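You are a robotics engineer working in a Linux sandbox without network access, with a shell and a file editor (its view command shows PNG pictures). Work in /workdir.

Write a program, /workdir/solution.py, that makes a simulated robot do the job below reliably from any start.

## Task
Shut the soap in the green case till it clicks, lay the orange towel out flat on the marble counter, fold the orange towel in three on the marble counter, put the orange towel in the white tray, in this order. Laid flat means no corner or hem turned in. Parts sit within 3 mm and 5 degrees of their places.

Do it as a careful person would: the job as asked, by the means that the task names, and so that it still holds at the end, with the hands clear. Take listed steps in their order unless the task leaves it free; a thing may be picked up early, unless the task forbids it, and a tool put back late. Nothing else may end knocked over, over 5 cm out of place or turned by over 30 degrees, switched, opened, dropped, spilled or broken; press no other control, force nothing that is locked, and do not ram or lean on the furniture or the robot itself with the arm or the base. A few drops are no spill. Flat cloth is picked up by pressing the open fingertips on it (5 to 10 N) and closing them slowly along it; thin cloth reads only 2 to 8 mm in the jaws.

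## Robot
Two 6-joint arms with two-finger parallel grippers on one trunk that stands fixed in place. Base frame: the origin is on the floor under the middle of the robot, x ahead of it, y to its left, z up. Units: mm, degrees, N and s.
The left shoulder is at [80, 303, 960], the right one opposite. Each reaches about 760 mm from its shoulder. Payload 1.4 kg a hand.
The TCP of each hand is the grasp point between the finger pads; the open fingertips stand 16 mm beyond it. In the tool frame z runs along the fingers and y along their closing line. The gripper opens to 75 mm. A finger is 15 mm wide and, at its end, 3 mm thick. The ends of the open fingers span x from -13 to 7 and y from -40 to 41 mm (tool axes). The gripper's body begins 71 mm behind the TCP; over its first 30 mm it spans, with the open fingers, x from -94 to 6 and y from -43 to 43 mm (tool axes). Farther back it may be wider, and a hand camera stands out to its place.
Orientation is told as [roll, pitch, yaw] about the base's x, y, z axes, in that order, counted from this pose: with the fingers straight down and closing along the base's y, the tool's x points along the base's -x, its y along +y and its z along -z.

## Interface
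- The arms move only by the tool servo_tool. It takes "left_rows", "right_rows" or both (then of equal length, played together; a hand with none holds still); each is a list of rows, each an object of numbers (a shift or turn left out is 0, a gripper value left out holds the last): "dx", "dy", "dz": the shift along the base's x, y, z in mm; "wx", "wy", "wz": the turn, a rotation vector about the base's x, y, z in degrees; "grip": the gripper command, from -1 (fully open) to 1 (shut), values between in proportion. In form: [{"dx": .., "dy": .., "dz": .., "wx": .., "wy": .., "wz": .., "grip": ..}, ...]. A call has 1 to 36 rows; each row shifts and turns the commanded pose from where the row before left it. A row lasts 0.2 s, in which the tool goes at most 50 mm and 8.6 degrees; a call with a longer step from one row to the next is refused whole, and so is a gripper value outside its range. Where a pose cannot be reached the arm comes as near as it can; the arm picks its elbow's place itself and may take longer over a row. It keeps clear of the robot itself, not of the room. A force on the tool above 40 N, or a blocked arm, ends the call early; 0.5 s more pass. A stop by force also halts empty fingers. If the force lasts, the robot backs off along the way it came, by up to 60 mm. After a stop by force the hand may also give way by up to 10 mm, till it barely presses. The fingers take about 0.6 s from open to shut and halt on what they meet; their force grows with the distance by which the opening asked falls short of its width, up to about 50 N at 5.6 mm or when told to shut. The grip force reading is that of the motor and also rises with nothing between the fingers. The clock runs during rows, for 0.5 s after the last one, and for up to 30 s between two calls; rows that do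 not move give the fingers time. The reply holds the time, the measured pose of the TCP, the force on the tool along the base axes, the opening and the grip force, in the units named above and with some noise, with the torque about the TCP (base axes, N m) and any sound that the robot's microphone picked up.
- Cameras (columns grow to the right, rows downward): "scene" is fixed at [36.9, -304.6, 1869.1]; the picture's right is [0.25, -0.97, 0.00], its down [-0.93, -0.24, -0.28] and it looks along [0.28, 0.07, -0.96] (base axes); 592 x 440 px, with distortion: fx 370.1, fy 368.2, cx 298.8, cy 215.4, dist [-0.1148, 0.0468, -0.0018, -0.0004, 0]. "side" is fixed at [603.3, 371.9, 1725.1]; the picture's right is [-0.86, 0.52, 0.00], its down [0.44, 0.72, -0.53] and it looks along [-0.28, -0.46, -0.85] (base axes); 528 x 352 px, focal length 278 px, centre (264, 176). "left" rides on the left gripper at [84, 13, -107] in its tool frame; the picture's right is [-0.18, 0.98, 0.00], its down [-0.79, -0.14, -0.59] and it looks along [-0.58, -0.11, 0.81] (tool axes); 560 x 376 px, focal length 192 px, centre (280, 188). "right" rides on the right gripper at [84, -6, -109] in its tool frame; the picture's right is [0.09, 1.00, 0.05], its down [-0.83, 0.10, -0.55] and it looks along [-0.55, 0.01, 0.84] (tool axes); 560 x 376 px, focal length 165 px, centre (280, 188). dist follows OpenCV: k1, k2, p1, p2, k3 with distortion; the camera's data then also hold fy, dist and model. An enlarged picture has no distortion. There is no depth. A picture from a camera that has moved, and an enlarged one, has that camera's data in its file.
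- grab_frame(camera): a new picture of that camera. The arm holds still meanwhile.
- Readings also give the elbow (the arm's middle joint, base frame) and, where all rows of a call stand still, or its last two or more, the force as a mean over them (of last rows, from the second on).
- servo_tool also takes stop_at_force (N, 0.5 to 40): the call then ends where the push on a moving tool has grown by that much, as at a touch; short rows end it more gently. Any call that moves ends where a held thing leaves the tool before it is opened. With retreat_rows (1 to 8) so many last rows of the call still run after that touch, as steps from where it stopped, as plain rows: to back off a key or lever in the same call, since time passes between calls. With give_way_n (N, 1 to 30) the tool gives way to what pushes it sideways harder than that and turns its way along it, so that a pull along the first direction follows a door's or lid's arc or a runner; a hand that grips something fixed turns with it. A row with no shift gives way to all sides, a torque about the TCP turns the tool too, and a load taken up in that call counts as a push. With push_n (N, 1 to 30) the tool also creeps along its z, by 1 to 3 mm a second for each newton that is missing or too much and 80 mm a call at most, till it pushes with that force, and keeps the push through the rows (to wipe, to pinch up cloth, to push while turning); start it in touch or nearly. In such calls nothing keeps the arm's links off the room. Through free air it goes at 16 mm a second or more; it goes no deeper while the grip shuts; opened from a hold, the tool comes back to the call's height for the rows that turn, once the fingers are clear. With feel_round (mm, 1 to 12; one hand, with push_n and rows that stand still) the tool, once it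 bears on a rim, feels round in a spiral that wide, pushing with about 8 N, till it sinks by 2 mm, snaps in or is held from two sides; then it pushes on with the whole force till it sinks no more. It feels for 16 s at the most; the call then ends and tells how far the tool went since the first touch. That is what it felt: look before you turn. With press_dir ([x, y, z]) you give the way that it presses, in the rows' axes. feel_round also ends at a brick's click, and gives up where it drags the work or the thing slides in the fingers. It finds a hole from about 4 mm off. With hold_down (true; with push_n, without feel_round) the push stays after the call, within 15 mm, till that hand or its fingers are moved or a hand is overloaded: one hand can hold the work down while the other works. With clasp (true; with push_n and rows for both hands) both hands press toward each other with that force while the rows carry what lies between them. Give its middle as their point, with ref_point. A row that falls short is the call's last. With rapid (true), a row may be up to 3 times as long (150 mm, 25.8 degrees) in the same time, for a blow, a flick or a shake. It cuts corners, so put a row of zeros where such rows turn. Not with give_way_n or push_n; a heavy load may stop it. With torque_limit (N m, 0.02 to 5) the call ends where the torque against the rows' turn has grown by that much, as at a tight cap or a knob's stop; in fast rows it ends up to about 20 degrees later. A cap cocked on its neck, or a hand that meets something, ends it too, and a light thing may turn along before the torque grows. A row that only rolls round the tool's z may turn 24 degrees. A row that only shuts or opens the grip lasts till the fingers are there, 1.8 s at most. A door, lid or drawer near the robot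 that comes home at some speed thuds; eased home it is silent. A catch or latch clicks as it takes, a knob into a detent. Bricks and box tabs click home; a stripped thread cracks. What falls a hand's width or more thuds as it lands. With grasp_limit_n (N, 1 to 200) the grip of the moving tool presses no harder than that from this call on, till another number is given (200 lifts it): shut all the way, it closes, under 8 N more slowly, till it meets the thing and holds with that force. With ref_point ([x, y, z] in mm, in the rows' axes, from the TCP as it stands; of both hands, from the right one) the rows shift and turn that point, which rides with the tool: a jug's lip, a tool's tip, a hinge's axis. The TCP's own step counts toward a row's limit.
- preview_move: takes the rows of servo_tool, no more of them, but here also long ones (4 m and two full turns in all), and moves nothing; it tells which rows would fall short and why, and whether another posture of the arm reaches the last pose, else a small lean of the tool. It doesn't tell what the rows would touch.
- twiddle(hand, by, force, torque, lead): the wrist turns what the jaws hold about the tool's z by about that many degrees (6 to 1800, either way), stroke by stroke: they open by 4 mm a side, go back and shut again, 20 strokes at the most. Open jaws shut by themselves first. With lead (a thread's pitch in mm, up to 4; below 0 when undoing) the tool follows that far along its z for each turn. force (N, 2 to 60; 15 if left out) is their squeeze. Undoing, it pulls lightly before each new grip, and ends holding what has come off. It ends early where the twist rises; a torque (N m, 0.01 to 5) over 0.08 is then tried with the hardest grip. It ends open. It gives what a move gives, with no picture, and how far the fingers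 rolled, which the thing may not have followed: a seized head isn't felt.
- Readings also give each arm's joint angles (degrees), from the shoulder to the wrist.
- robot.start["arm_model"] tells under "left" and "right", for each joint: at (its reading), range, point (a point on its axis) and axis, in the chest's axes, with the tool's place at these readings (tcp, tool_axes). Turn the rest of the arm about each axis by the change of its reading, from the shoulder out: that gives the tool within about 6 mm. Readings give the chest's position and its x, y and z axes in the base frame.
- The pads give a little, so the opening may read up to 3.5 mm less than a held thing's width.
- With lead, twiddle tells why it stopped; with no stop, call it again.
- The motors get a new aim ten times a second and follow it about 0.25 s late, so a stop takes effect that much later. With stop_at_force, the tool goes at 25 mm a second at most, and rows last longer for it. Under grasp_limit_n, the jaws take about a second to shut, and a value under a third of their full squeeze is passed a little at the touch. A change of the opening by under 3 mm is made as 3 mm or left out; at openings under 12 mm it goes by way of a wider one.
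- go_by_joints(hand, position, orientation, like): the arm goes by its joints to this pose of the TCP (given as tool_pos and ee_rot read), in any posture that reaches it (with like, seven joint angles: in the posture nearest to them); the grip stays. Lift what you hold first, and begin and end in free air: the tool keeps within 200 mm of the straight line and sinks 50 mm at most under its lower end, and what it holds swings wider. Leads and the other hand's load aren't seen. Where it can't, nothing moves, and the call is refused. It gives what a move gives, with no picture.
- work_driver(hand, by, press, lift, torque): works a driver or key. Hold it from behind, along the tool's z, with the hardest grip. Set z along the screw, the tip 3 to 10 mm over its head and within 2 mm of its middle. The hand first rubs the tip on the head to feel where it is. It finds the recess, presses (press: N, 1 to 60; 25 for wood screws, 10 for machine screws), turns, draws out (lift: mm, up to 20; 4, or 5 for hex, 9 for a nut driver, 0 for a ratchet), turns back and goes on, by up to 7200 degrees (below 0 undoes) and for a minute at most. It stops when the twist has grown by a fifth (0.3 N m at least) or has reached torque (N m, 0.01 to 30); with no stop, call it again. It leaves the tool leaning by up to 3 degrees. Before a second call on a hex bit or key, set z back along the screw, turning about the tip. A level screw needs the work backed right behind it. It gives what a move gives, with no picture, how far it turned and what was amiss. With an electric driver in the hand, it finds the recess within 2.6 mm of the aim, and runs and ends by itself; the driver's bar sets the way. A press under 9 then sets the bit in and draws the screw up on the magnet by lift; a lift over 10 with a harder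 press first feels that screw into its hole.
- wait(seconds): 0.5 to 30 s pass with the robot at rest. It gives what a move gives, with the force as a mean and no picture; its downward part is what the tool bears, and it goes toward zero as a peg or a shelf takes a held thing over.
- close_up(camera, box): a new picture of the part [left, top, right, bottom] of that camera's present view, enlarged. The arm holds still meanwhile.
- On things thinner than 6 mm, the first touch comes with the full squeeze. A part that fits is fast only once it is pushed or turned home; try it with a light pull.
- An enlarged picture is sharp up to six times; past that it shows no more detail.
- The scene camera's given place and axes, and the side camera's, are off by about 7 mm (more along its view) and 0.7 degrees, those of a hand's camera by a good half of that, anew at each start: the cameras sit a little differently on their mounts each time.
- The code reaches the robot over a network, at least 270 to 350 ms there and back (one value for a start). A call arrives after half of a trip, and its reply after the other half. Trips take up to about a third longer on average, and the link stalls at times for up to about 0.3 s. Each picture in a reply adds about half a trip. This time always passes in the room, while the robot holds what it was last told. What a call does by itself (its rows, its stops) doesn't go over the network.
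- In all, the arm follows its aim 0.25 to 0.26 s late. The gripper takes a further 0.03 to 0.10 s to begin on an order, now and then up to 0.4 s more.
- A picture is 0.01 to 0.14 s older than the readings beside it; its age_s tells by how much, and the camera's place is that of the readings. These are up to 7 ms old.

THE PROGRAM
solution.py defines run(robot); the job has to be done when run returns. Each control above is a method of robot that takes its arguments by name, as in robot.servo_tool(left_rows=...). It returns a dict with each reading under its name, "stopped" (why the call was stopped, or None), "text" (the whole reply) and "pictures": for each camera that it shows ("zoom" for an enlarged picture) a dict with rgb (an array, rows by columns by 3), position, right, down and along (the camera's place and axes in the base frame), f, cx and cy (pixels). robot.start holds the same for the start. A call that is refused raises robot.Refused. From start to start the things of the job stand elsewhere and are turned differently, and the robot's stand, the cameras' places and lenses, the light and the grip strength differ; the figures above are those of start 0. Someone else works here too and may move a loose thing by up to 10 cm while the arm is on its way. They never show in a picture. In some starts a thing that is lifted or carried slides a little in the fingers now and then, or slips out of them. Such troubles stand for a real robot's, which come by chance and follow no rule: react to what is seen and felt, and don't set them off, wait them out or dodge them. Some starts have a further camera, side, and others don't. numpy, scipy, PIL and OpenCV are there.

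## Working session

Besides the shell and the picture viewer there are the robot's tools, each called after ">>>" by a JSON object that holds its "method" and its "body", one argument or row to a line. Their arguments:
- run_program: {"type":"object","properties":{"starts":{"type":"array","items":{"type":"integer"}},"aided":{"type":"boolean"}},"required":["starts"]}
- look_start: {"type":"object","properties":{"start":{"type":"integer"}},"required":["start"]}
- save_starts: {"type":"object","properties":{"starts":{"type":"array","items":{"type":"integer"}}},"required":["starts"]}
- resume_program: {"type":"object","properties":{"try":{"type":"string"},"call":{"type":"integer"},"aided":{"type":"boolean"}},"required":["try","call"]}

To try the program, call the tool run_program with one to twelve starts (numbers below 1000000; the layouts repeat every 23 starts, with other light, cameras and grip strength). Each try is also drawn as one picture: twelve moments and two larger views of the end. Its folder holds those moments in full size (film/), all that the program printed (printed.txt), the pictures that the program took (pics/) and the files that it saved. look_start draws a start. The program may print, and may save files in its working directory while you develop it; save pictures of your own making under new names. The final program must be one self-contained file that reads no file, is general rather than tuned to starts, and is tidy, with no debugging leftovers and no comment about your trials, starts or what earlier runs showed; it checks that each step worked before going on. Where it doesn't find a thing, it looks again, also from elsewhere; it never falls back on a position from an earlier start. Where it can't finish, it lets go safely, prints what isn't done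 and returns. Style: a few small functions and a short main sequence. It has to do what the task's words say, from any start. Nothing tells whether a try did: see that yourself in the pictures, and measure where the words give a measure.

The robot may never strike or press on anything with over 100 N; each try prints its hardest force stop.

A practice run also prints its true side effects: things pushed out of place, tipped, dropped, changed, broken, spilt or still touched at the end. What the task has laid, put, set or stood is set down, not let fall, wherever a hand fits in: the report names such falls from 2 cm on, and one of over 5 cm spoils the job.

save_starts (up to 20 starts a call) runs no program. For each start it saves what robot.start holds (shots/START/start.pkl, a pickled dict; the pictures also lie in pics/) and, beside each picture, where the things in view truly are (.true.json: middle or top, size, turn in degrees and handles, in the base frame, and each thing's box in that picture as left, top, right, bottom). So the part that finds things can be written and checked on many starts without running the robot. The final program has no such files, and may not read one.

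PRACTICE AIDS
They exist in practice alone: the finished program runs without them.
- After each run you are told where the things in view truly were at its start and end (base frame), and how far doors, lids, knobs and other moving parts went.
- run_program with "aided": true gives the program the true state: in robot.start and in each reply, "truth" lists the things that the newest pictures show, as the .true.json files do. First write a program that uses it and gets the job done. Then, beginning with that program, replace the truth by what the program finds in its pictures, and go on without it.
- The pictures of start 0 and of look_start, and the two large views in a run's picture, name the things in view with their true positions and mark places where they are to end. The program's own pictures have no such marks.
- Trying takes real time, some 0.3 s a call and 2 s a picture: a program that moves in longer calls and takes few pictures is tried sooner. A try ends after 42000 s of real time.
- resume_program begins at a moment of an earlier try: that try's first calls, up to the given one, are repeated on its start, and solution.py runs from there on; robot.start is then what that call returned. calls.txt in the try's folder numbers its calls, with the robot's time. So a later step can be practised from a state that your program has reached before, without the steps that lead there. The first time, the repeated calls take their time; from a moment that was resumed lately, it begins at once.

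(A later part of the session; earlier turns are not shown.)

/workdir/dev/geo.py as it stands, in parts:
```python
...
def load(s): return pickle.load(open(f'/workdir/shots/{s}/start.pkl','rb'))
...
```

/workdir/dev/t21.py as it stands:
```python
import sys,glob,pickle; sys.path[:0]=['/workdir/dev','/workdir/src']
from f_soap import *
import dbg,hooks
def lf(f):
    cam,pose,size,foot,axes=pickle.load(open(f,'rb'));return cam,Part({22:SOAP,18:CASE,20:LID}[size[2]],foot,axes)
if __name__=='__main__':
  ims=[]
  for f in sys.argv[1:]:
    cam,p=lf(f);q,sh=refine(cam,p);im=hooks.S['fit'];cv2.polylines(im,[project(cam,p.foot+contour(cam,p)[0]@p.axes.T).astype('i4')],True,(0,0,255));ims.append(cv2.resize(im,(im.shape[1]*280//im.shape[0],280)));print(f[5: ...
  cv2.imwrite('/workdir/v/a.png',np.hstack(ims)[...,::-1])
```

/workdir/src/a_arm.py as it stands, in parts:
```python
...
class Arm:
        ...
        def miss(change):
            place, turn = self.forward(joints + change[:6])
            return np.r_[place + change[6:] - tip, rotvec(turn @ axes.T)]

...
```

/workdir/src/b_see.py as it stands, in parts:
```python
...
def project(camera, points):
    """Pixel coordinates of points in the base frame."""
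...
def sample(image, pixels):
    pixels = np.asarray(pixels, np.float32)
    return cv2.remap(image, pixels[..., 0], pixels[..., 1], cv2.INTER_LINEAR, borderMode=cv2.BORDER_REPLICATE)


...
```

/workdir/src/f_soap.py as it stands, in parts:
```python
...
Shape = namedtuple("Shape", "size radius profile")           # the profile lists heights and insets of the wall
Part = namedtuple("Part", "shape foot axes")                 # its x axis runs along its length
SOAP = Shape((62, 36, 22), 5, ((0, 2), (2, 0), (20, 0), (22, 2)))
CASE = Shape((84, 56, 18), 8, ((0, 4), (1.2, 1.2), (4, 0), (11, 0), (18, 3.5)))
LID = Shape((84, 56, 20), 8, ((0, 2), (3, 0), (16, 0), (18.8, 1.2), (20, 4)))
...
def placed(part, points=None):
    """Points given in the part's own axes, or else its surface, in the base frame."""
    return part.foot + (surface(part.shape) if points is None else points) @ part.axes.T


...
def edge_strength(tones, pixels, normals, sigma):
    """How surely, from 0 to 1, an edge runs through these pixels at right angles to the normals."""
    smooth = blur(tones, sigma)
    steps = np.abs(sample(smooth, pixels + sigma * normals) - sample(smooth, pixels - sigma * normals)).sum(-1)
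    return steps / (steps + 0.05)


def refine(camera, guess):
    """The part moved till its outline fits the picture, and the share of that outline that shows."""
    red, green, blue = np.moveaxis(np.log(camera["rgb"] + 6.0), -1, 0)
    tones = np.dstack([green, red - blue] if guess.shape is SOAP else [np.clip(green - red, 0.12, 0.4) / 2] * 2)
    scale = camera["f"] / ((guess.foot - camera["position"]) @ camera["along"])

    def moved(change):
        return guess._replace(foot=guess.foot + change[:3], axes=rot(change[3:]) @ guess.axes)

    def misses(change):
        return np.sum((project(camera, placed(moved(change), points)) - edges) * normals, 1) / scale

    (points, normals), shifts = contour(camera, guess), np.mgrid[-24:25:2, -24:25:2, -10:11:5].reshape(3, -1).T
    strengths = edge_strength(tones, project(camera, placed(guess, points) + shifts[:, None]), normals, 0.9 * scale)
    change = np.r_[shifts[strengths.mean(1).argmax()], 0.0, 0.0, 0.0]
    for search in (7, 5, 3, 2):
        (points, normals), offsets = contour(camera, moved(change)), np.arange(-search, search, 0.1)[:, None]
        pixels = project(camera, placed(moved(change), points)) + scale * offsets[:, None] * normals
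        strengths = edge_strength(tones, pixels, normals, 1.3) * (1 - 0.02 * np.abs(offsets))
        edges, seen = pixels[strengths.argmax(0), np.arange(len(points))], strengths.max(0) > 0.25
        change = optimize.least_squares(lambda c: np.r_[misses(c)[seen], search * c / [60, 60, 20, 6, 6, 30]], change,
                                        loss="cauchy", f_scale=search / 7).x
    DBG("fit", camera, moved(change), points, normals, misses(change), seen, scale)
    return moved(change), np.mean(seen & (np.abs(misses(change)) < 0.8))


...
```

View /workdir/v/a.png

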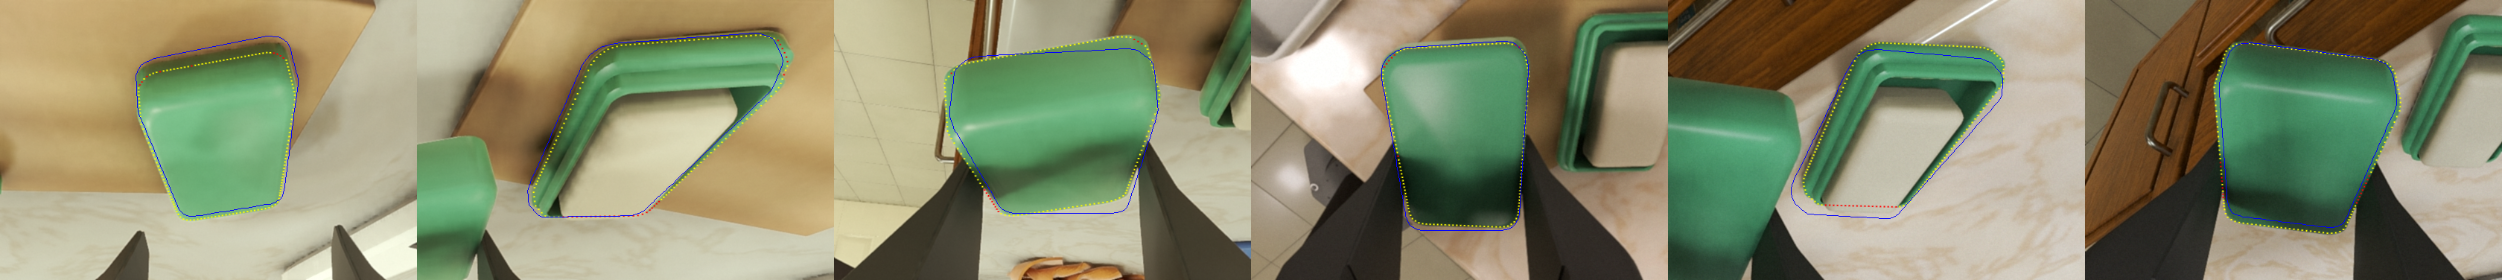

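```bash
cd /workdir && python - <<'E'
s=open('src/f_soap.py').read()
s=s.replace('''"""How surely, from 0 to 1, an edge runs through these pixels at right angles to the normals."""''','''"""How surely, from 0 to 1, the tones drop at these pixels along the normals."""''')
s=s.replace("steps = np.abs(sample(smooth, pixels + sigma * normals) - sample(smooth, pixels - sigma * normals)).sum(-1)","steps = (sample(smooth, pixels - sigma * normals) - sample(smooth, pixels + sigma * normals)).clip(0).sum(-1)")
s=s.replace("[green, red - blue] if guess.shape is SOAP else [np.clip(green - red, 0.12, 0.4) / 2] * 2","[green, -green, red - blue, blue - red] if guess.shape is SOAP else [(green - red) / 5] * 2")
open('src/f_soap.py','w').write(s)
E
cat > dev/t16.py <<'E'
from t21 import *
import f_soap
V={18:[],20:[]};G={}
def grab(what,cam,part,pts,nrm,miss,seen,scale): G['e']=(project(cam,placed(part,pts))-nrm*miss[:,None]*scale)[seen&(abs(miss)<2)];G['s']=scale
f_soap.DBG=grab
L=[lf(f) for f in sorted(glob.glob('/workdir/runs/038_start[12]*/fit*.pkl')+sorted(glob.glob('/workdir/runs/041*/fit*.pkl'))[::2]+glob.glob('/workdir/runs/039_start15/fit*.pkl'))]
for s in (5,9,11,20):
    D=pickle.load(open(f'/workdir/runs/013_start{s}/data.pkl','rb'));T=D['T']
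    for side,tag,pose,cam,TT in D['shots']:
        if tag in('green soap case','soap case lid'):
            sh=CASE if tag[0]=='g' else LID;t=T[tag];L.append((cam,Part(sh,np.array(t['centre'])-UP*sh.size[2]/2,rot(UP*(t['yaw']+90)))))
for cam,p in L:
    if p.shape is SOAP: continue
    q,sh=refine(cam,p)
    if sh>.8: V[p.shape.size[2]].append([cam,q,G['e'],G['s']])
def dist(cam,q,e,s):
    h=cv2.convexHull(np.float32(project(cam,placed(q))),returnPoints=False)[:,0];P=project(cam,placed(q))[h];d=np.roll(P,-1,0)-P;n=d[:,::-1]*[1,-1]/np.linalg.norm(d,axis=1)[:,None]
    return (e@n.T-np.sum(P*n,1)).max(1)/s
def mk(k,x): return Shape((84,56,18),x[0],((0,x[1]),(x[4]*.3,x[1]*.3),(x[4],0),(x[2],0),(18,x[3]))) if k==18 else Shape((84,56,20),x[0],((0,x[1]),(x[4],0),(20-x[2],0),(20-x[2]*.3,x[3]*.3),(20,x[3])))
np.set_printoptions(precision=2)
for k,x0 in((20,[8,.5,4,4,2]),(18,[8,4,11,3.5,4])):
    W=V[k];n=len(W)
    def res(z): return np.concatenate([np.r_[dist(c,Part(mk(k,z),q.foot+d[:3],rot(d[3:])@q.axes),e,s),d*.02] for (c,q,e,s),d in zip(W,z[5:].reshape(-1,6))])
    from scipy.sparse import block_diag,hstack
    B=block_diag([np.ones((len(w[2])+6,6)) for w in W]);sp=hstack([np.ones((B.shape[0],5)),B])
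    r=optimize.least_squares(res,np.r_[x0,np.zeros(6*n)]+1e-3,jac_sparsity=sp,loss='cauchy',f_scale=.15,max_nfev=40,x_scale='jac')
    print(k,n,r.x[:5],np.median(abs(r.fun)),np.percentile(abs(r.fun),90),np.abs(r.x[5:].reshape(-1,6)).mean(0))
E
cd dev; time python t16.py; cd ..;  python dev/t21.py runs/041_start22/fit{10,11,12}.pkl runs/041_start26/fit{22,27}.pkl
```

```text
20 20 [7.85 1.95 4.01 4.05 3.15] 0.06432696051562427 0.42582241061739884 [0.02 0.04 0.05 0.09 0.11 0.03]
18 18 [ 7.91  4.07 10.91  3.55  4.14] 0.04419118081657211 0.22842776159254707 [0.02 0.02 0.05 0.08 0.1  0.01]
041_start22/fit10.pkl [-1.1 -2.   0.8] [-0.7 -0.1 -1.2] 1.0
041_start22/fit11.pkl [1.5 0.7 0.4] [0.2 0.4 0.3] 0.81
041_start22/fit12.pkl [-3.1  3.6  0.7] [ 0.7  9.3 -0.6] 0.94
041_start26/fit22.pkl [ 2.1  1.  -0.7] [-0.6 -4.7  0.4] 0.92
041_start26/fit27.pkl [ 5.2  4.5 -8.5] [-0.7 -0.2  2.8] 0.86
real	0m11.340s
user	0m10.072s
sys	0m0.684s
```

View /workdir/v/a.png

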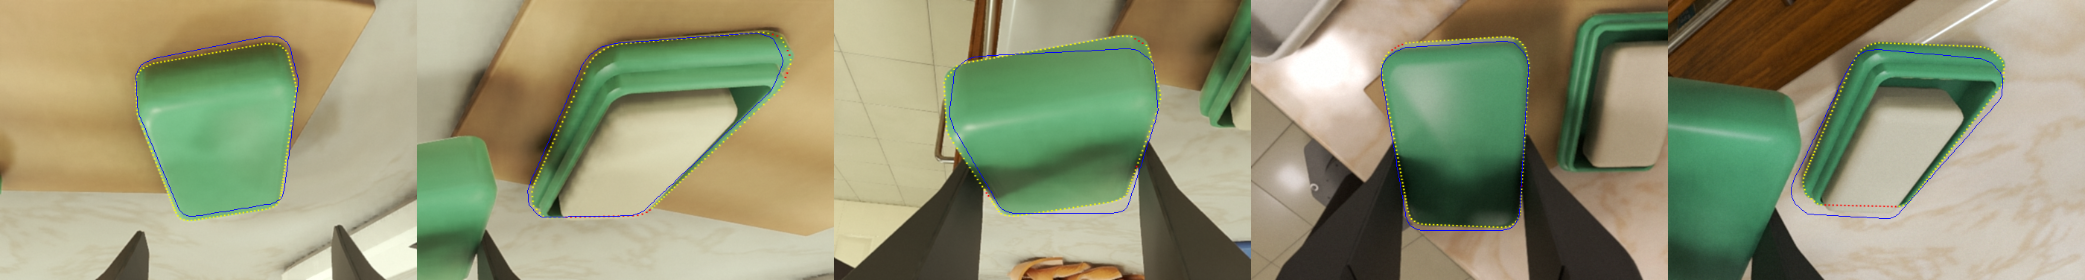

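```bash
cd /workdir && python - <<'E'
s=open('dev/t16.py').read()
a=s.index("    from scipy.sparse")
s=s[:a]+'''    z=np.r_[x0,np.zeros(6*n)]
    for it in range(40):
        f=res(z);J=np.zeros((len(f),len(z)));idx=np.repeat(np.arange(n),[len(w[2])+6 for w in W])
        for i in range(5): d=z.copy();d[i]+=.02;J[:,i]=(res(d)-f)/.02
        for i in range(6): d=z.copy();d[5+i::6]+=.02;J[np.arange(len(f)),5+i+6*idx]=(res(d)-f)/.02
        w=1/np.sqrt(1+(f/.25)**2);z-=np.linalg.lstsq(J*w[:,None],f*w,rcond=1e-6)[0].clip(-1,1)
        if it in(0,20,39): print(k,z[:5],np.median(abs(f)),np.percentile(abs(f),90),np.abs(z[5:].reshape(-1,6)).mean(0))
'''
open('dev/t16.py','w').write(s)
import pickle,cv2,numpy as np
cv2.imwrite('v/a.png',np.hstack([cv2.resize(i,(i.shape[1]*450//i.shape[0],450)) for i in (pickle.load(open(f,'rb'))[0]['rgb'][20:260,60:520] for f in('runs/041_start22/fit12.pkl','runs/041_start22/fit11.pkl'))])[...,::-1])
E
cd dev; python t16.py
```

```text
20 [7.7  0.87 4.56 4.81 2.27] 0.10683523426317995 1.3400450438851526 [0.07 0.14 0.46 0.34 0.11 0.03]
20 [7.26 0.85 4.46 4.85 3.46] 0.07054525945760633 0.33332928401263556 [0.13 0.25 0.38 0.46 0.38 0.07]
20 [7.24 0.86 4.4  4.82 3.45] 0.0703756848111508 0.3359210359555051 [0.13 0.27 0.33 0.45 0.4  0.08]
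18 [ 8.06  4.09 10.62  3.72  4.26] 0.0378397318470839 0.21596810161150326 [0.18 0.16 0.45 0.11 0.14 0.02]
18 [ 8.1   3.38 10.33  3.87  5.08] 0.049154749838412407 0.21969642018942112 [0.32 0.28 0.8  0.2  0.21 0.04]
18 [ 8.1   3.36 10.32  3.87  5.06] 0.04912749412662323 0.22003926753320488 [0.32 0.27 0.8  0.2  0.21 0.04]
```

View /workdir/v/a.png

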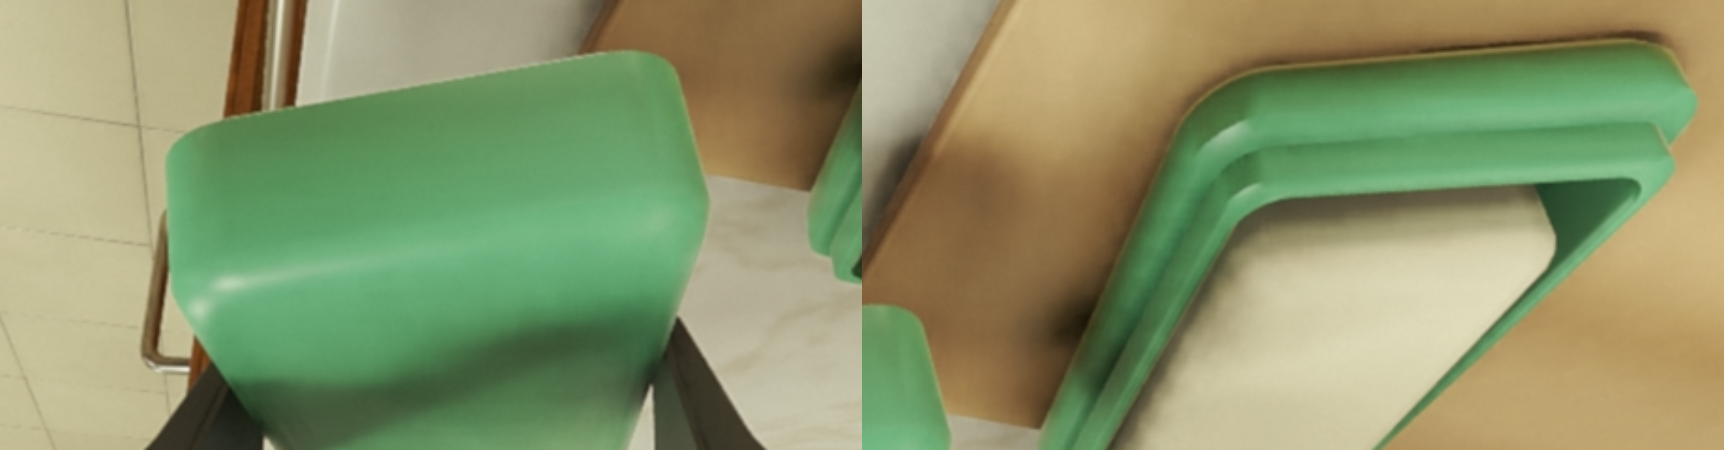

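```bash
cd /workdir && wc -l src/*.py dev/*.py && cat src/a_arm.py
```

```text
   202 src/a_arm.py
   207 src/b_see.py
   159 src/c_counter.py
   287 src/d_towel.py
   104 src/e_fold.py
   271 src/f_soap.py
    44 dev/dbg.py
    37 dev/exp_flat1.py
    14 dev/exp_flat2.py
    22 dev/geo.py
    22 dev/harness.py
    66 dev/hooks.py
    53 dev/lib.py
    12 dev/looks.py
    12 dev/mont.py
     5 dev/pick.py
    11 dev/sheet.py
    12 dev/sheet2.py
     9 dev/t1.py
    17 dev/t10.py
     6 dev/t11.py
    43 dev/t12.py
     6 dev/t13.py
    16 dev/t14.py
    22 dev/t15.py
    30 dev/t16.py
    14 dev/t17.py
    29 dev/t18.py
    19 dev/t19.py
    18 dev/t2.py
     8 dev/t20.py
    10 dev/t21.py
    10 dev/t3.py
     9 dev/t4.py
    27 dev/t5.py
    15 dev/t6.py
    14 dev/t7.py
    12 dev/t8.py
    17 dev/t9.py
  1891 total
from collections import namedtuple

import cv2
import numpy as np
from scipy import ndimage, optimize
from scipy.spatial.transform import Rotation
from hooks import DBG

UP = np.array([0.0, 0.0, 1.0])
DOWN = np.diag([-1.0, 1.0, -1.0])            # tool axes with the fingers straight down
TIP = 16.0                                   # the fingertips stand this far beyond the TCP
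UPPER_ARM, FOREARM, WRIST, ELBOW_KINK = 264.0, 252.2, 74.0, 13.76
WRIST_TO_TIP = np.array([44.0, 0.0, 166.3 + TIP])
LOW = np.array([-140.0, -80.0, 30.0, -84.0, -84.0, -114.0])     # usable joint ranges
HIGH = np.array([140.0, 112.0, 165.0, 85.0, 84.0, 114.0])
FRICTION = np.array([0.28, 0.8, 0.6, 0.55, 0.5, 0.38])          # how far each joint trails its command
STIFFNESS = np.array([24.0, 24.0, 24.0, 12.0, 12.0, 12.0])      # N mm per degree squared


class Failed(Exception):
    """A step could not be done."""


# ---------------------------------------------------------------- geometry and arms

def rot(vector):
    return Rotation.from_rotvec(vector, degrees=True).as_matrix()


def rotvec(matrix):
    return Rotation.from_matrix(matrix).as_rotvec(degrees=True)


def unit(vector):
    return np.asarray(vector, float) / max(np.linalg.norm(vector), 1e-9)


def heading(vector):
    return np.degrees(np.arctan2(vector[1], vector[0]))


def toward(degrees):
    return np.array([np.cos(np.radians(degrees)), np.sin(np.radians(degrees)), 0.0])


def wrapped(degrees, period=360):
    return (degrees + period / 2) % period - period / 2


def tool_axes(yaw, lean=0.0, lean_heading=None):
    """Fingers down and turned by yaw, then leaning so that they point toward lean_heading (or yaw)."""
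    return rot(toward((yaw if lean_heading is None else lean_heading) - 90) * lean) @ rot(UP * yaw) @ DOWN


def arm_joints(tip, axes):
    """Joint angles that put the fingertips at tip, counted from the arm's root."""
    wrist = tip - axes @ WRIST_TO_TIP
    local = rot(-UP * heading(wrist)) @ axes
    pitch, swing = np.arctan2(local[0, 2], -local[2, 2]), np.arcsin(np.clip(local[1, 2], -1, 1))
    out, up = np.hypot(*wrist[:2]) - 20 - WRIST * np.sin(pitch), wrist[2] + WRIST * np.cos(pitch)
    bend = np.arccos(np.clip((out**2 + up**2 - UPPER_ARM**2 - FOREARM**2) / (2 * UPPER_ARM * FOREARM), -1, 1))
    shoulder = np.arctan2(out, up) - np.arctan2(FOREARM * np.sin(bend), UPPER_ARM + FOREARM * np.cos(bend))
    shoulder, bend, pitch, swing = np.degrees([shoulder, bend, pitch, swing])
    roll = heading((rot([-swing, 0, 0]) @ rot([0, pitch, 0]) @ local @ DOWN)[:, 0])
    elbow = bend + ELBOW_KINK
    return np.array([heading(wrist), shoulder, elbow, 180 - pitch - shoulder - elbow, swing, roll])


def arm_pose(joints):
    """Place of the fingertips, counted from the arm's root, and the tool's axes."""
    turn, shoulder, elbow, wrist, swing, roll = joints
    angles = np.radians([shoulder, shoulder + elbow - ELBOW_KINK, shoulder + elbow + wrist])
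    links = np.array([UPPER_ARM, FOREARM, WRIST])
    axes = rot(UP * turn) @ rot([0, shoulder + elbow + wrist - 180, 0]) @ rot([swing, 0, 0]) @ rot(UP * roll) @ DOWN
    return toward(turn) * (20 + links @ np.sin(angles)) + UP * (links @ np.cos(angles)) + axes @ WRIST_TO_TIP, axes


def grip_row(width):
    return {"grip": float(np.clip(1 - width / 37.5, -1, 1))}


class Arm:
    """One arm. Its poses are those of the fingertips; its moves make up for the friction in its joints."""

    def __init__(self, robot, side):
        self.robot, self.side, self.reply, self.heard = robot, side, robot.start, ""
        self.root = np.array([60.0, 300.0 if side == "left" else -300.0, 960.0])
        self.error = np.zeros(9)                             # of the joint readings and of the root's place
        self.doubt = np.diag([1.0, 1, 1, 2, 2, 3, 12, 12, 12])**2
        self.resync()

    def resync(self):
        self.goal, self.sent = self.pose(), self.reading()
        self.aim, self.lead, self.bias = arm_joints(*self.sent), np.zeros(6), np.zeros(6)

    def reading(self, reply=None):
        reply = reply or self.reply
        axes = Rotation.from_euler("xyz", reply[self.side + "_ee_rot"], degrees=True).as_matrix() @ DOWN
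        return reply[self.side + "_tool_pos"] + TIP * axes[:, 2] - self.root, axes

    def pose(self):
        return self.forward(arm_joints(*self.reading()))

    def width(self):
        return self.reply[self.side + "_gripper_width"]

    def joints(self, tip, axes):
        return arm_joints(tip - self.root - self.error[6:], axes) - self.error[:6]

    def forward(self, joints):
        tip, axes = arm_pose(joints + self.error[:6])
        return tip + self.root + self.error[6:], axes

    def correct(self, tip, axes):
        """Learns from the pose at which the tool is seen to be, by one step of a Kalman filter."""
        joints = arm_joints(*self.reading())

        def miss(change):
            place, turn = self.forward(joints + change[:6])
            return np.r_[place + change[6:] - tip, rotvec(turn @ axes.T)]

        slope = np.array([miss(change) - miss(-change) for change in np.eye(9)]).T / 2
        doubt = self.doubt + np.diag([0.1] * 6 + [2.0] * 3)**2
        gain = doubt @ slope.T @ np.linalg.inv(slope @ doubt @ slope.T + np.diag([0.7] * 3 + [0.3] * 3)**2)
        self.error -= gain @ miss(np.zeros(9))
        self.doubt = doubt - gain @ slope @ doubt
        self.goal = self.forward(self.aim)

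    def slack(self, tip, axes):
        """Degrees left to the nearest joint limit; negative out of reach."""
        joints = self.joints(tip, axes)
        return min((joints - LOW).min(), (HIGH - joints).min())

    def rows_to(self, joints):
        tip, axes = arm_pose(np.clip(joints + self.lead + self.bias, LOW - 1, HIGH + 1))
        step = np.r_[tip - self.sent[0] - TIP * (axes - self.sent[1])[:, 2], rotvec(axes @ self.sent[1].T)]
        count = int(max(np.linalg.norm(step[:3]) / 49, np.linalg.norm(step[3:]) / 8.5)) + 1
        self.sent = tip, axes
        return [dict(zip(("dx", "dy", "dz", "wx", "wy", "wz"), map(float, step / count)))] * count

    def through(self, postures):
        """Rows that take the joints through these postures."""
        rows = []
        for joints in np.clip(postures, LOW, HIGH):
            self.lead = np.clip(self.lead + 8 * (joints - self.aim), -FRICTION, FRICTION)
            self.aim = joints
            rows += self.rows_to(joints)
        self.goal = self.forward(self.aim)
        return rows

    def line(self, tip, axes=None, speed=200.0):
        """Rows for a straight move from the last goal."""
        shift, change = tip - self.goal[0], self.joints(tip, self.goal[1] if axes is None else axes) - self.aim
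        count = int(max(np.linalg.norm(shift) / (0.2 * speed), np.abs(change).max() / 7)) + 1
        return self.through([self.joints(self.goal[0] + shift * s, self.forward(self.aim + change * s)[1])
                             for s in np.arange(1, count + 1) / count])

    def bear_down(self, force):
        """Rows that make the fingertips press straight down with this force where they are."""
        levers = np.array([self.forward(self.aim + step)[0][2] for step in np.eye(6)]) - self.goal[0][2]
        return self.rows_to(self.aim - force * levers / STIFFNESS)

    def swing_to(self, joints):
        """Rows for a move by the joints, for long ways through free air."""
        count = int(np.max(np.abs(joints - self.aim) / [6, 6, 6, 7, 7, 7.5])) + 1
        return self.through(np.linspace(self.aim, joints, count + 1)[1:])

    def play(self, rows, **options):
        return together([self], [rows], **options)

    def move(self, tip, axes=None, speed=200.0):
        return self.play(self.line(tip, axes, speed))

    def settle(self, within=1.0, tries=4):
        """Nudges the joints until the tool reads as being at its goal."""
        for _ in range(tries):
            if np.linalg.norm(self.pose()[0] - self.goal[0]) < within:
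                return
            error = self.aim - arm_joints(*self.reading())
            lagging = error * self.lead > 0
            self.bias = np.clip(self.bias + np.where(lagging, 0.8, 0.3) * error, -1.5, 1.5)
            self.lead = np.where(np.abs(error) > 0.1, np.sign(error) * FRICTION * np.where(lagging, 1, .8), self.lead)
            self.play(self.rows_to(self.aim) + [{}])


def together(arms, row_lists, **options):
    """Runs rows on these arms at once; tells whether they ran to their end."""
    count = max(map(len, row_lists))
    for first in range(0, count, 36):
        rows = {arm.side + "_rows": (rows + [{}] * count)[first:min(first + 36, count)]
                for arm, rows in zip(arms, row_lists)}
        reply = arms[0].robot.servo_tool(**rows, **options)
        for arm in arms:
            arm.reply, arm.heard = reply, arm.heard + (reply.get("heard") or "")
        if "out of reach" in reply["text"]:
            DBG("stopped", reply, rows)
        if reply["stopped"] or "out of reach" in reply["text"] and "short by 0.0 mm" not in reply["text"]:
            DBG("stopped", reply)
            for arm in arms:
                arm.resync()
            return False
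    return True
```

```bash
cd /workdir && cat src/b_see.py src/c_counter.py
```

```text
from a_arm import *


# ---------------------------------------------------------------- pictures

def project(camera, points):
    """Pixel coordinates of points in the base frame."""
    local = (np.asarray(points, float) - camera["position"]) @ camera_axes(camera)
    x, y = (local[..., i] / np.maximum(local[..., 2], 1.0) for i in (0, 1))
    if "dist" in camera:
        k1, k2, p1, p2, k3 = camera["dist"]
        r = np.minimum(x * x + y * y, 2.0)
        gain = 1 + k1 * r + k2 * r**2 + k3 * r**3
        x, y = x * gain + 2 * p1 * x * y + p2 * (r + 2 * x * x), y * gain + p1 * (r + 2 * y * y) + 2 * p2 * x * y
    return np.stack([camera["f"] * x + camera["cx"], camera.get("fy", camera["f"]) * y + camera["cy"]], -1) - 0.5


def camera_axes(camera):
    return np.column_stack([camera["right"], camera["down"], camera["along"]])


def sample(image, pixels):
    pixels = np.asarray(pixels, np.float32)
    return cv2.remap(image, pixels[..., 0], pixels[..., 1], cv2.INTER_LINEAR, borderMode=cv2.BORDER_REPLICATE)


def in_picture(camera, pixels, margin=0):
    return np.all((pixels >= margin) & (pixels <= np.array(camera["rgb"].shape[1::-1]) - 1 - margin), -1)


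class TopView:
    """Pictures laid onto a level plane round a point; columns run along x, rows along y."""

    def __init__(self, middle, half, step):
        self.origin, self.step = np.asarray(middle, float) - np.r_[np.broadcast_to(half, 2), 0], step
        columns, rows = (2 * np.broadcast_to(half, 2) / step).astype(int)
        self.points = self.place(np.stack(np.meshgrid(np.arange(columns), np.arange(rows)), -1))
        self.rgb = np.zeros((rows, columns, 3), np.float32)
        self.seen = np.zeros((rows, columns), bool)

    def add(self, camera):
        pixels = project(camera, self.points)
        new = in_picture(camera, pixels, 1) & ~self.seen
        self.rgb[new] = sample(camera["rgb"], pixels)[new]
        self.seen, self.eye = self.seen | new, camera["position"]
        return self

    def place(self, pixels):
        pixels = np.asarray(pixels, float)
        return self.origin + self.step * np.concatenate([pixels, 0 * pixels[..., :1]], -1)

    def pixel(self, points):
        return (np.asarray(points)[..., :2] - self.origin[:2]) / self.step


def survey(robot, middle, half, step=1.0):
    """A sharp top view, pieced together from close-ups of the scene camera."""
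    view, scene = TopView(middle, half, step), robot.start["pictures"]["scene"]
    size = np.array(scene["rgb"].shape[1::-1], float)
    tile = 0.9 * size * min(1.0, step * scene["f"] / np.linalg.norm(scene["position"] - middle))
    pixels = project(scene, view.points[::8, ::8]).reshape(-1, 2)
    pixels = pixels[in_picture(scene, pixels)]
    if len(pixels) == 0:
        return view
    low, high = np.maximum(pixels.min(0) - 4, 0), np.minimum(pixels.max(0) + 4, size)
    tile = (high - low) / np.ceil((high - low) / tile - 0.15).clip(1)
    for cell in np.unique((pixels - low) // tile, axis=0):
        box = np.r_[np.maximum(low + cell * tile - 3, 0), np.minimum(low + (cell + 1) * tile + 3, size)]
        view.add(robot.close_up(camera="scene", box=box.tolist())["pictures"]["zoom"])
    return view


def blur(image, sigma):
    return cv2.GaussianBlur(np.asarray(image, np.float32), (0, 0), sigma)


def grown(mask, radius):
    """The mask grown by so many pixels; shrunk if the radius is negative."""
    if radius < 0:
        return ~grown(~mask, -radius)
    return cv2.distanceTransform((~mask).astype(np.uint8), cv2.DIST_L2, 5) <= radius


def blobs(mask, least=1):
    """The connected parts of a mask with at least so many pixels, largest first."""
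    _, labels, stats, _ = cv2.connectedComponentsWithStats(mask.astype(np.uint8))
    return [labels == i for i in 1 + np.argsort(-stats[1:, 4]) if stats[i, 4] >= least]


def outline(mask):
    contours, _ = cv2.findContours(mask.astype(np.uint8), cv2.RETR_EXTERNAL, cv2.CHAIN_APPROX_NONE)
    return max(contours, key=len)[:, 0].astype(np.float32)


def shades(rgb, where=None):
    """Brightness, redness (against green) and yellowness (green against blue), as logs relative to the marble."""
    logs = np.log(blur(rgb, 0.7) + 6)
    values = np.stack([logs.max(-1), logs[..., 0] - logs[..., 1], logs[..., 1] - logs[..., 2]], -1)
    pale = values.reshape(-1, 3)[::7] if where is None else values[where][::7]
    pale = pale[(np.abs(pale[:, 1] - 0.05) < 0.3) & (pale[:, 1] + pale[:, 2] < 0.5)]
    if len(pale) > 20:
        values -= np.median(pale[pale[:, 0] > np.percentile(pale[:, 0], 95) - 0.45], 0)
    return np.moveaxis(values, -1, 0)


def veins(view):
    """The marble's pattern in a top view, and where bare marble shows."""
    bright, red, yellow = shades(view.rgb, view.seen)
    bare = grown(view.seen & (bright > -0.6) & (np.abs(red) < 0.13) & (np.abs(yellow) < 0.2), -3)
    weight, tint = bare.astype(np.float32), red + yellow - 0.5 * bright
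    fine, coarse = (blur(tint * weight, s) / (blur(weight, s) + 1e-3) for s in (1.2, 5.0))
    return np.clip(fine - coarse, -0.05, 0.05) * weight, bare


def moved_camera(camera, position, axes):
    return dict(camera, position=position, right=axes[:, 0], down=axes[:, 1], along=axes[:, 2])


def match_veins(camera, chart, middle, search):
    """Pairs of places on the chart and pixels of the camera that show the same veins."""
    view, half = TopView(middle, 220, chart.step).add(camera), 18
    pattern, bare = veins(view)
    cover = cv2.blur(bare.astype(np.float32), (2 * half, 2 * half))
    padded, places, pixels = np.pad(chart.pattern, search + half), [], []
    for row in range(half, len(pattern) - half, half):
        for column in range(half, len(pattern) - half, half):
            place = view.place([column, row])
            x, y = np.round(chart.pixel(place)).astype(int)
            if cover[row, column] < 0.65 or not (0 <= y < chart.seen.shape[0] and 0 <= x < chart.seen.shape[1]):
                continue
            scores = cv2.matchTemplate(padded[y:y + 2 * (search + half), x:x + 2 * (search + half)],
                                       pattern[row - half:row + half, column - half:column + half],
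                                       cv2.TM_CCORR_NORMED)
            _, best, _, (u, v) = cv2.minMaxLoc(scores[1:-1, 1:-1])
            if best > 0.45:
                fine = [(c - a) / max(4 * b - 2 * a - 2 * c, 1e-3) for a, b, c in (scores[v + 1, u:u + 3], scores[v:v + 3, u + 1])]
                places.append(chart.place(np.array([x + u, y + v]) + 1 - search + np.clip(fine, -1, 1)))
                pixels.append(project(camera, place))
    return np.array(places), np.array(pixels)


def locate_camera(camera, chart):
    """The hand camera with its place and axes as the marble's veins tell them, or None."""
    lens = np.array([[camera["f"], 0, camera["cx"] - 0.5], [0, camera["f"], camera["cy"] - 0.5], [0, 0, 1]])
    middle = np.r_[(camera["position"] + 100 * camera["along"])[:2], chart.origin[2]]
    for search, tolerance in ((55, 5.0), (6, 2.0)):
        places, pixels = match_veins(camera, chart, middle, search)
        if len(places) < 10:
            return None
        _, good = cv2.findHomography(places[:, :2], pixels, cv2.RANSAC, tolerance, maxIters=5000)
        if good is None or good.sum() < 10:
            return None
        axes = camera_axes(camera)
        turn, shift = cv2.solvePnPRefineLM(places[good[:, 0] > 0] - middle, pixels[good[:, 0] > 0], lens, None,
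                                           cv2.Rodrigues(axes.T)[0], axes.T @ (middle - camera["position"])[:, None])
        axes = cv2.Rodrigues(turn)[0].T
        camera = moved_camera(camera, middle - axes @ shift[:, 0], axes)
        camera["matches"] = int(good.sum())
    return camera


def fingertips(camera, guesses):
    """Pixels of the two fingertips: the ends of the dark grey wedges that rise from the picture's foot."""
    bright, red, yellow = shades(camera["rgb"])
    across = unit(guesses[1] - guesses[0])
    outward, found = np.array([across[1], -across[0]]), []
    for guess in guesses:
        near = np.linalg.norm(np.indices(bright.shape)[::-1] - guess[:, None, None], axis=0) < 0.11 * camera["f"]
        dark, pale = np.percentile(bright[near], [2, 65])
        wedges = blobs(near & (np.exp(bright) < 0.6 * np.exp(dark) + 0.4 * np.exp(pale)), 100)
        if pale - dark < 0.3 or not wedges:
            return None
        points = np.argwhere(wedges[0])[:, ::-1]
        height = points @ outward
        found.append(points[height > np.sort(height)[-5] - 0.006 * camera["f"]].mean(0))
    return np.array(found)


OPEN_TIPS = np.array([[4.0, -38.3, 0.0], [4.0, 38.3, 0.0]])


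def mount_error(camera, place, axes):
    """How far the hand camera sits from its stated place, in tool axes, told by the open fingertips."""
    tips = place + OPEN_TIPS @ axes.T
    found = fingertips(camera, project(camera, tips))
    if found is None:
        return None
    fit = optimize.least_squares(lambda e: (project(camera, tips - axes @ e) - found).ravel(), np.zeros(3))
    return fit.x if np.linalg.norm(fit.x) < 30 and np.abs(fit.fun).max() < 5 else None


def find_oblong(view, fill, size, yaws):
    """Score, middle and heading of the oblong of this size that has the sharpest rim and the most fill."""
    bright, red, yellow = shades(view.rgb, view.seen)
    reach, (long, short), options = int(0.6 * max(fill.shape)), (np.array(size[:2]) / 2 / view.step).astype(int), []
    grid = view.step * np.moveaxis(np.mgrid[-reach:reach, -reach:reach, :1][..., 0], 0, -1)
    for yaw in yaws:
        places = view.points.mean((0, 1)) + grid @ rot(-UP * yaw)
        pixels, rims = view.pixel(places), []
        tones = sample(np.dstack([bright, red + yellow]), pixels)
        for axis, half, length in ((0, long, short), (1, short, long)):
            steps = ndimage.uniform_filter1d(np.gradient(tones, axis=axis).clip(-0.03, 0.03), int(1.6 * length), 1 - axis)
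            rims += [np.roll(blur(np.abs(steps).sum(-1), 1), shift, axis) for shift in (half, -half)]
        inside = cv2.blur(sample(np.float32(fill), pixels), (int(1.75 * short), int(1.85 * long)))
        scores = np.mean(np.sqrt(rims), 0)**2 * inside
        options.append((scores.max(), places.reshape(-1, 3)[scores.argmax()], yaw))
    return max(options, key=lambda option: option[0])
from b_see import *


# ---------------------------------------------------------------- the counter

LENGTH, WIDTH = 390.0, 240.0                 # of the towel


def orange_cloth(view, where):
    """Mask of the large orange thing near the middle of a top view, or None."""
    _, red, yellow = shades(view.rgb, view.seen & where)
    warm, remote = red + yellow, 300 + np.linalg.norm(view.points - view.points.mean((0, 1)), axis=-1)
    cores = blobs(grown(view.seen & where & (red > 0.21) & (warm > 0.58), -5 / view.step), 8000 / view.step**2)
    if not cores:
        return None
    core = max(cores, key=lambda blob: np.sum(remote[blob]**-2))
    rich = (warm > 0.45 * np.median(warm[core])) & (red > 0.5 * np.median(red[core]))
    rich &= view.seen & (yellow > 0.03) & grown(core, 25 / view.step)
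    return ndimage.binary_fill_holes(blobs(grown(grown(rich, -1.5), 1.5))[0])


def front_edge(view):
    """A point on the counter's front edge, and the heading that leads from it onto the counter."""
    bright, red, yellow = shades(view.rgb, view.seen)
    marble = view.seen & (bright > -0.35) & (np.abs(red) < 0.08) & (np.abs(yellow) < 0.14)
    tone = (bright - np.abs(red) - np.abs(yellow)).astype(np.float32)
    middle, best = view.points.mean((0, 1)), []
    depth, length = np.meshgrid(np.arange(-400, 200, view.step), np.arange(-700, 700, 8.0))
    for angle in np.arange(-15, 15, 0.25):
        pixels = view.pixel(middle + depth[..., None] * toward(angle) + length[..., None] * toward(angle + 90))
        tones, bare = sample(tone, pixels), sample(marble.astype(np.float32), pixels)
        inside = ndimage.uniform_filter1d(bare, 4, axis=1)[:, 7:]
        scores = (np.clip(np.abs(tones[:, 4:-3] - tones[:, :-7]) - 0.03, 0, 0.15) * inside).mean(0)
        best.append((scores.max(), angle, depth[0, scores.argmax() + 3]))
    _, angle, depth = max(best)
    return middle + depth * toward(angle), angle


class Counter:
    """The marble top, with places on it told as depth from its front edge, side along that edge, and height."""

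    def __init__(self, robot):
        self.robot = robot
        rough = TopView([500, 0, 765], (420, 1000), 3).add(robot.grab_frame(camera="scene")["pictures"]["scene"])
        self.origin, self.yaw = front_edge(rough)
        self.axes = rot(UP * self.yaw)
        places = self.local(rough.points)
        towel = orange_cloth(rough, places[..., 0] > 0)
        if towel is None:
            raise Failed("the towel is not in sight")
        self.span = self.clear_span(rough, towel)
        self.middle = np.clip(self.local(np.zeros(3))[1], self.span[1] - 340, self.span[1] - 230)
        behind = self.things[np.abs(self.things[:, 1] - self.middle) < LENGTH / 2 + 10, 0]
        self.far = np.clip(behind.min(initial=300) - 5, WIDTH - 5, WIDTH + 20)

    def at(self, depth, side, height=0.0):
        return self.origin + self.axes @ [depth, side, height]

    def local(self, points):
        return (points - self.origin) @ self.axes

    def clear_span(self, view, towel):
        """The stretch of the front edge, round the towel, behind which nothing else stands."""
        places = self.local(view.points)
        bright, red, yellow = shades(view.rgb, view.seen & (places[..., 0] > 0))
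        taken = (np.abs(red + yellow) > 0.17) | (np.abs(red) > 0.15) | (bright < -0.7)
        self.things = places[grown(grown(taken & view.seen & (places[..., 0] > 20) & ~grown(towel, 4), -3), 3)]
        heap, sides = places[towel][:, 1], self.things[self.things[:, 0] < 170, 1]
        return heap.min(), sides[sides > heap.max() + 50].min(initial=heap.min() + 650)

    def views(self, hands, middle, half, step=1.0):
        """Top views of a place, for as long as more are wanted: by the scene camera, wider, and by a hand's."""
        yield survey(self.robot, middle, half, step)
        yield survey(self.robot, middle, np.add(half, 100), step)
        hand = min(hands, key=lambda hand: np.linalg.norm(middle - hand.root))
        hand.play(hand.swing_to([heading(middle - hand.root), 15, 65, 65, 0, 0]))
        view = TopView(middle, np.add(half, 100), step).add(hand.picture())
        park(hands)
        yield view

    def look(self):
        """A fresh top view of the clear stretch, with the towel's mask."""
        low, high = self.span
        view = survey(self.robot, self.at(170, high - 340), (250, 420), 1.0)
        depth, side, _ = np.moveaxis(self.local(view.points), -1, 0)
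        pattern, bare = veins(view)
        view.pattern, view.bare = pattern * (depth > 20) * (side > low), bare & (depth > 20)
        view.towel = orange_cloth(view, depth > 0)
        self.view = view
        return view


class Hand(Arm):
    """An arm that checks by its camera where its fingertips truly are."""

    def __init__(self, robot, side):
        super().__init__(robot, side)
        self.mount = np.zeros(3)

    def yaw(self):
        return heading(self.goal[1][:, 1]) - 90

    def picture(self, points=None, margin=20):
        """A picture from the hand's camera, enlarged round these points in the tool frame if any are given."""
        if points is None:
            camera = self.robot.grab_frame(camera=self.side)["pictures"][self.side]
        else:
            whole, (tip, axes) = self.robot.start["pictures"][self.side], self.reading(self.robot.start)
            pixels = project(whole, self.root + tip + points @ axes.T)
            box = np.clip([pixels.min(0) - margin, pixels.max(0) + margin], 0, whole["rgb"].shape[1::-1])
            camera = self.robot.close_up(camera=self.side, box=box.ravel().tolist())["pictures"]["zoom"]
        (read, read_axes), (tip, axes) = self.reading(), self.pose()
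        seat = (camera["position"] - self.root - read) @ read_axes + self.mount
        return moved_camera(camera, tip + axes @ seat, axes @ read_axes.T @ camera_axes(camera))

    def find_fingertips(self):
        error = mount_error(self.picture(OPEN_TIPS, 32), *self.pose())
        if error is not None:
            self.mount = self.mount + error
        return error is not None

    def sight(self, chart):
        """Corrects the hand's pose by the marble's veins; tells whether they were recognised."""
        camera, (tip, axes) = self.picture(), self.pose()
        found = locate_camera(camera, chart)
        if found is None or found["matches"] < 50:
            DBG("say", "  no sight", found and found["matches"])
            return False
        turn = rotvec(camera_axes(found) @ camera_axes(camera).T)
        shift = found["position"] + rot(turn) @ (tip - camera["position"]) - tip
        DBG("say", "  sight", self.side, found["matches"], shift, turn)
        if np.linalg.norm(turn) > (2.5 if self.error.any() else 12):
            return False
        self.correct(tip + shift, rot(turn) @ axes)
        return True

    def leaning(self, tip, axes):
        """These axes, leaned outward as far as the reach to tip demands."""
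        for lean in np.arange(0, 85, 1.5):
            leaned = rot(toward(heading(tip - self.root) - 90) * lean) @ axes
            _, _, elbow, wrist, _, _ = self.joints(tip, leaned)
            if elbow > LOW[2] + 5 and wrist < HIGH[3] - 2:
                break
        return leaned

    def rise(self, level):
        """Rows that take the fingertips straight up to this level, if they are well below it."""
        above = np.r_[self.goal[0][:2], level]
        return self.line(above, self.leaning(above, self.goal[1])) if self.goal[0][2] < level - 30 else []

    def travel(self, tip, axes, height):
        """Rows that take the fingertips up, over at this height above tip, and down to it."""
        above = tip + height * UP
        return self.rise(above[2]) + self.swing_to(self.joints(above, self.leaning(above, axes))) + self.line(tip, axes)


def park(hands):
    """Swings the arms up and out to the sides, clear of the counter and of the scene camera's view."""
    together(hands, [hand.rise(885) + hand.swing_to([75 * np.sign(hand.root[1]), 0, 95, 80, 0, 0]) for hand in hands])
```

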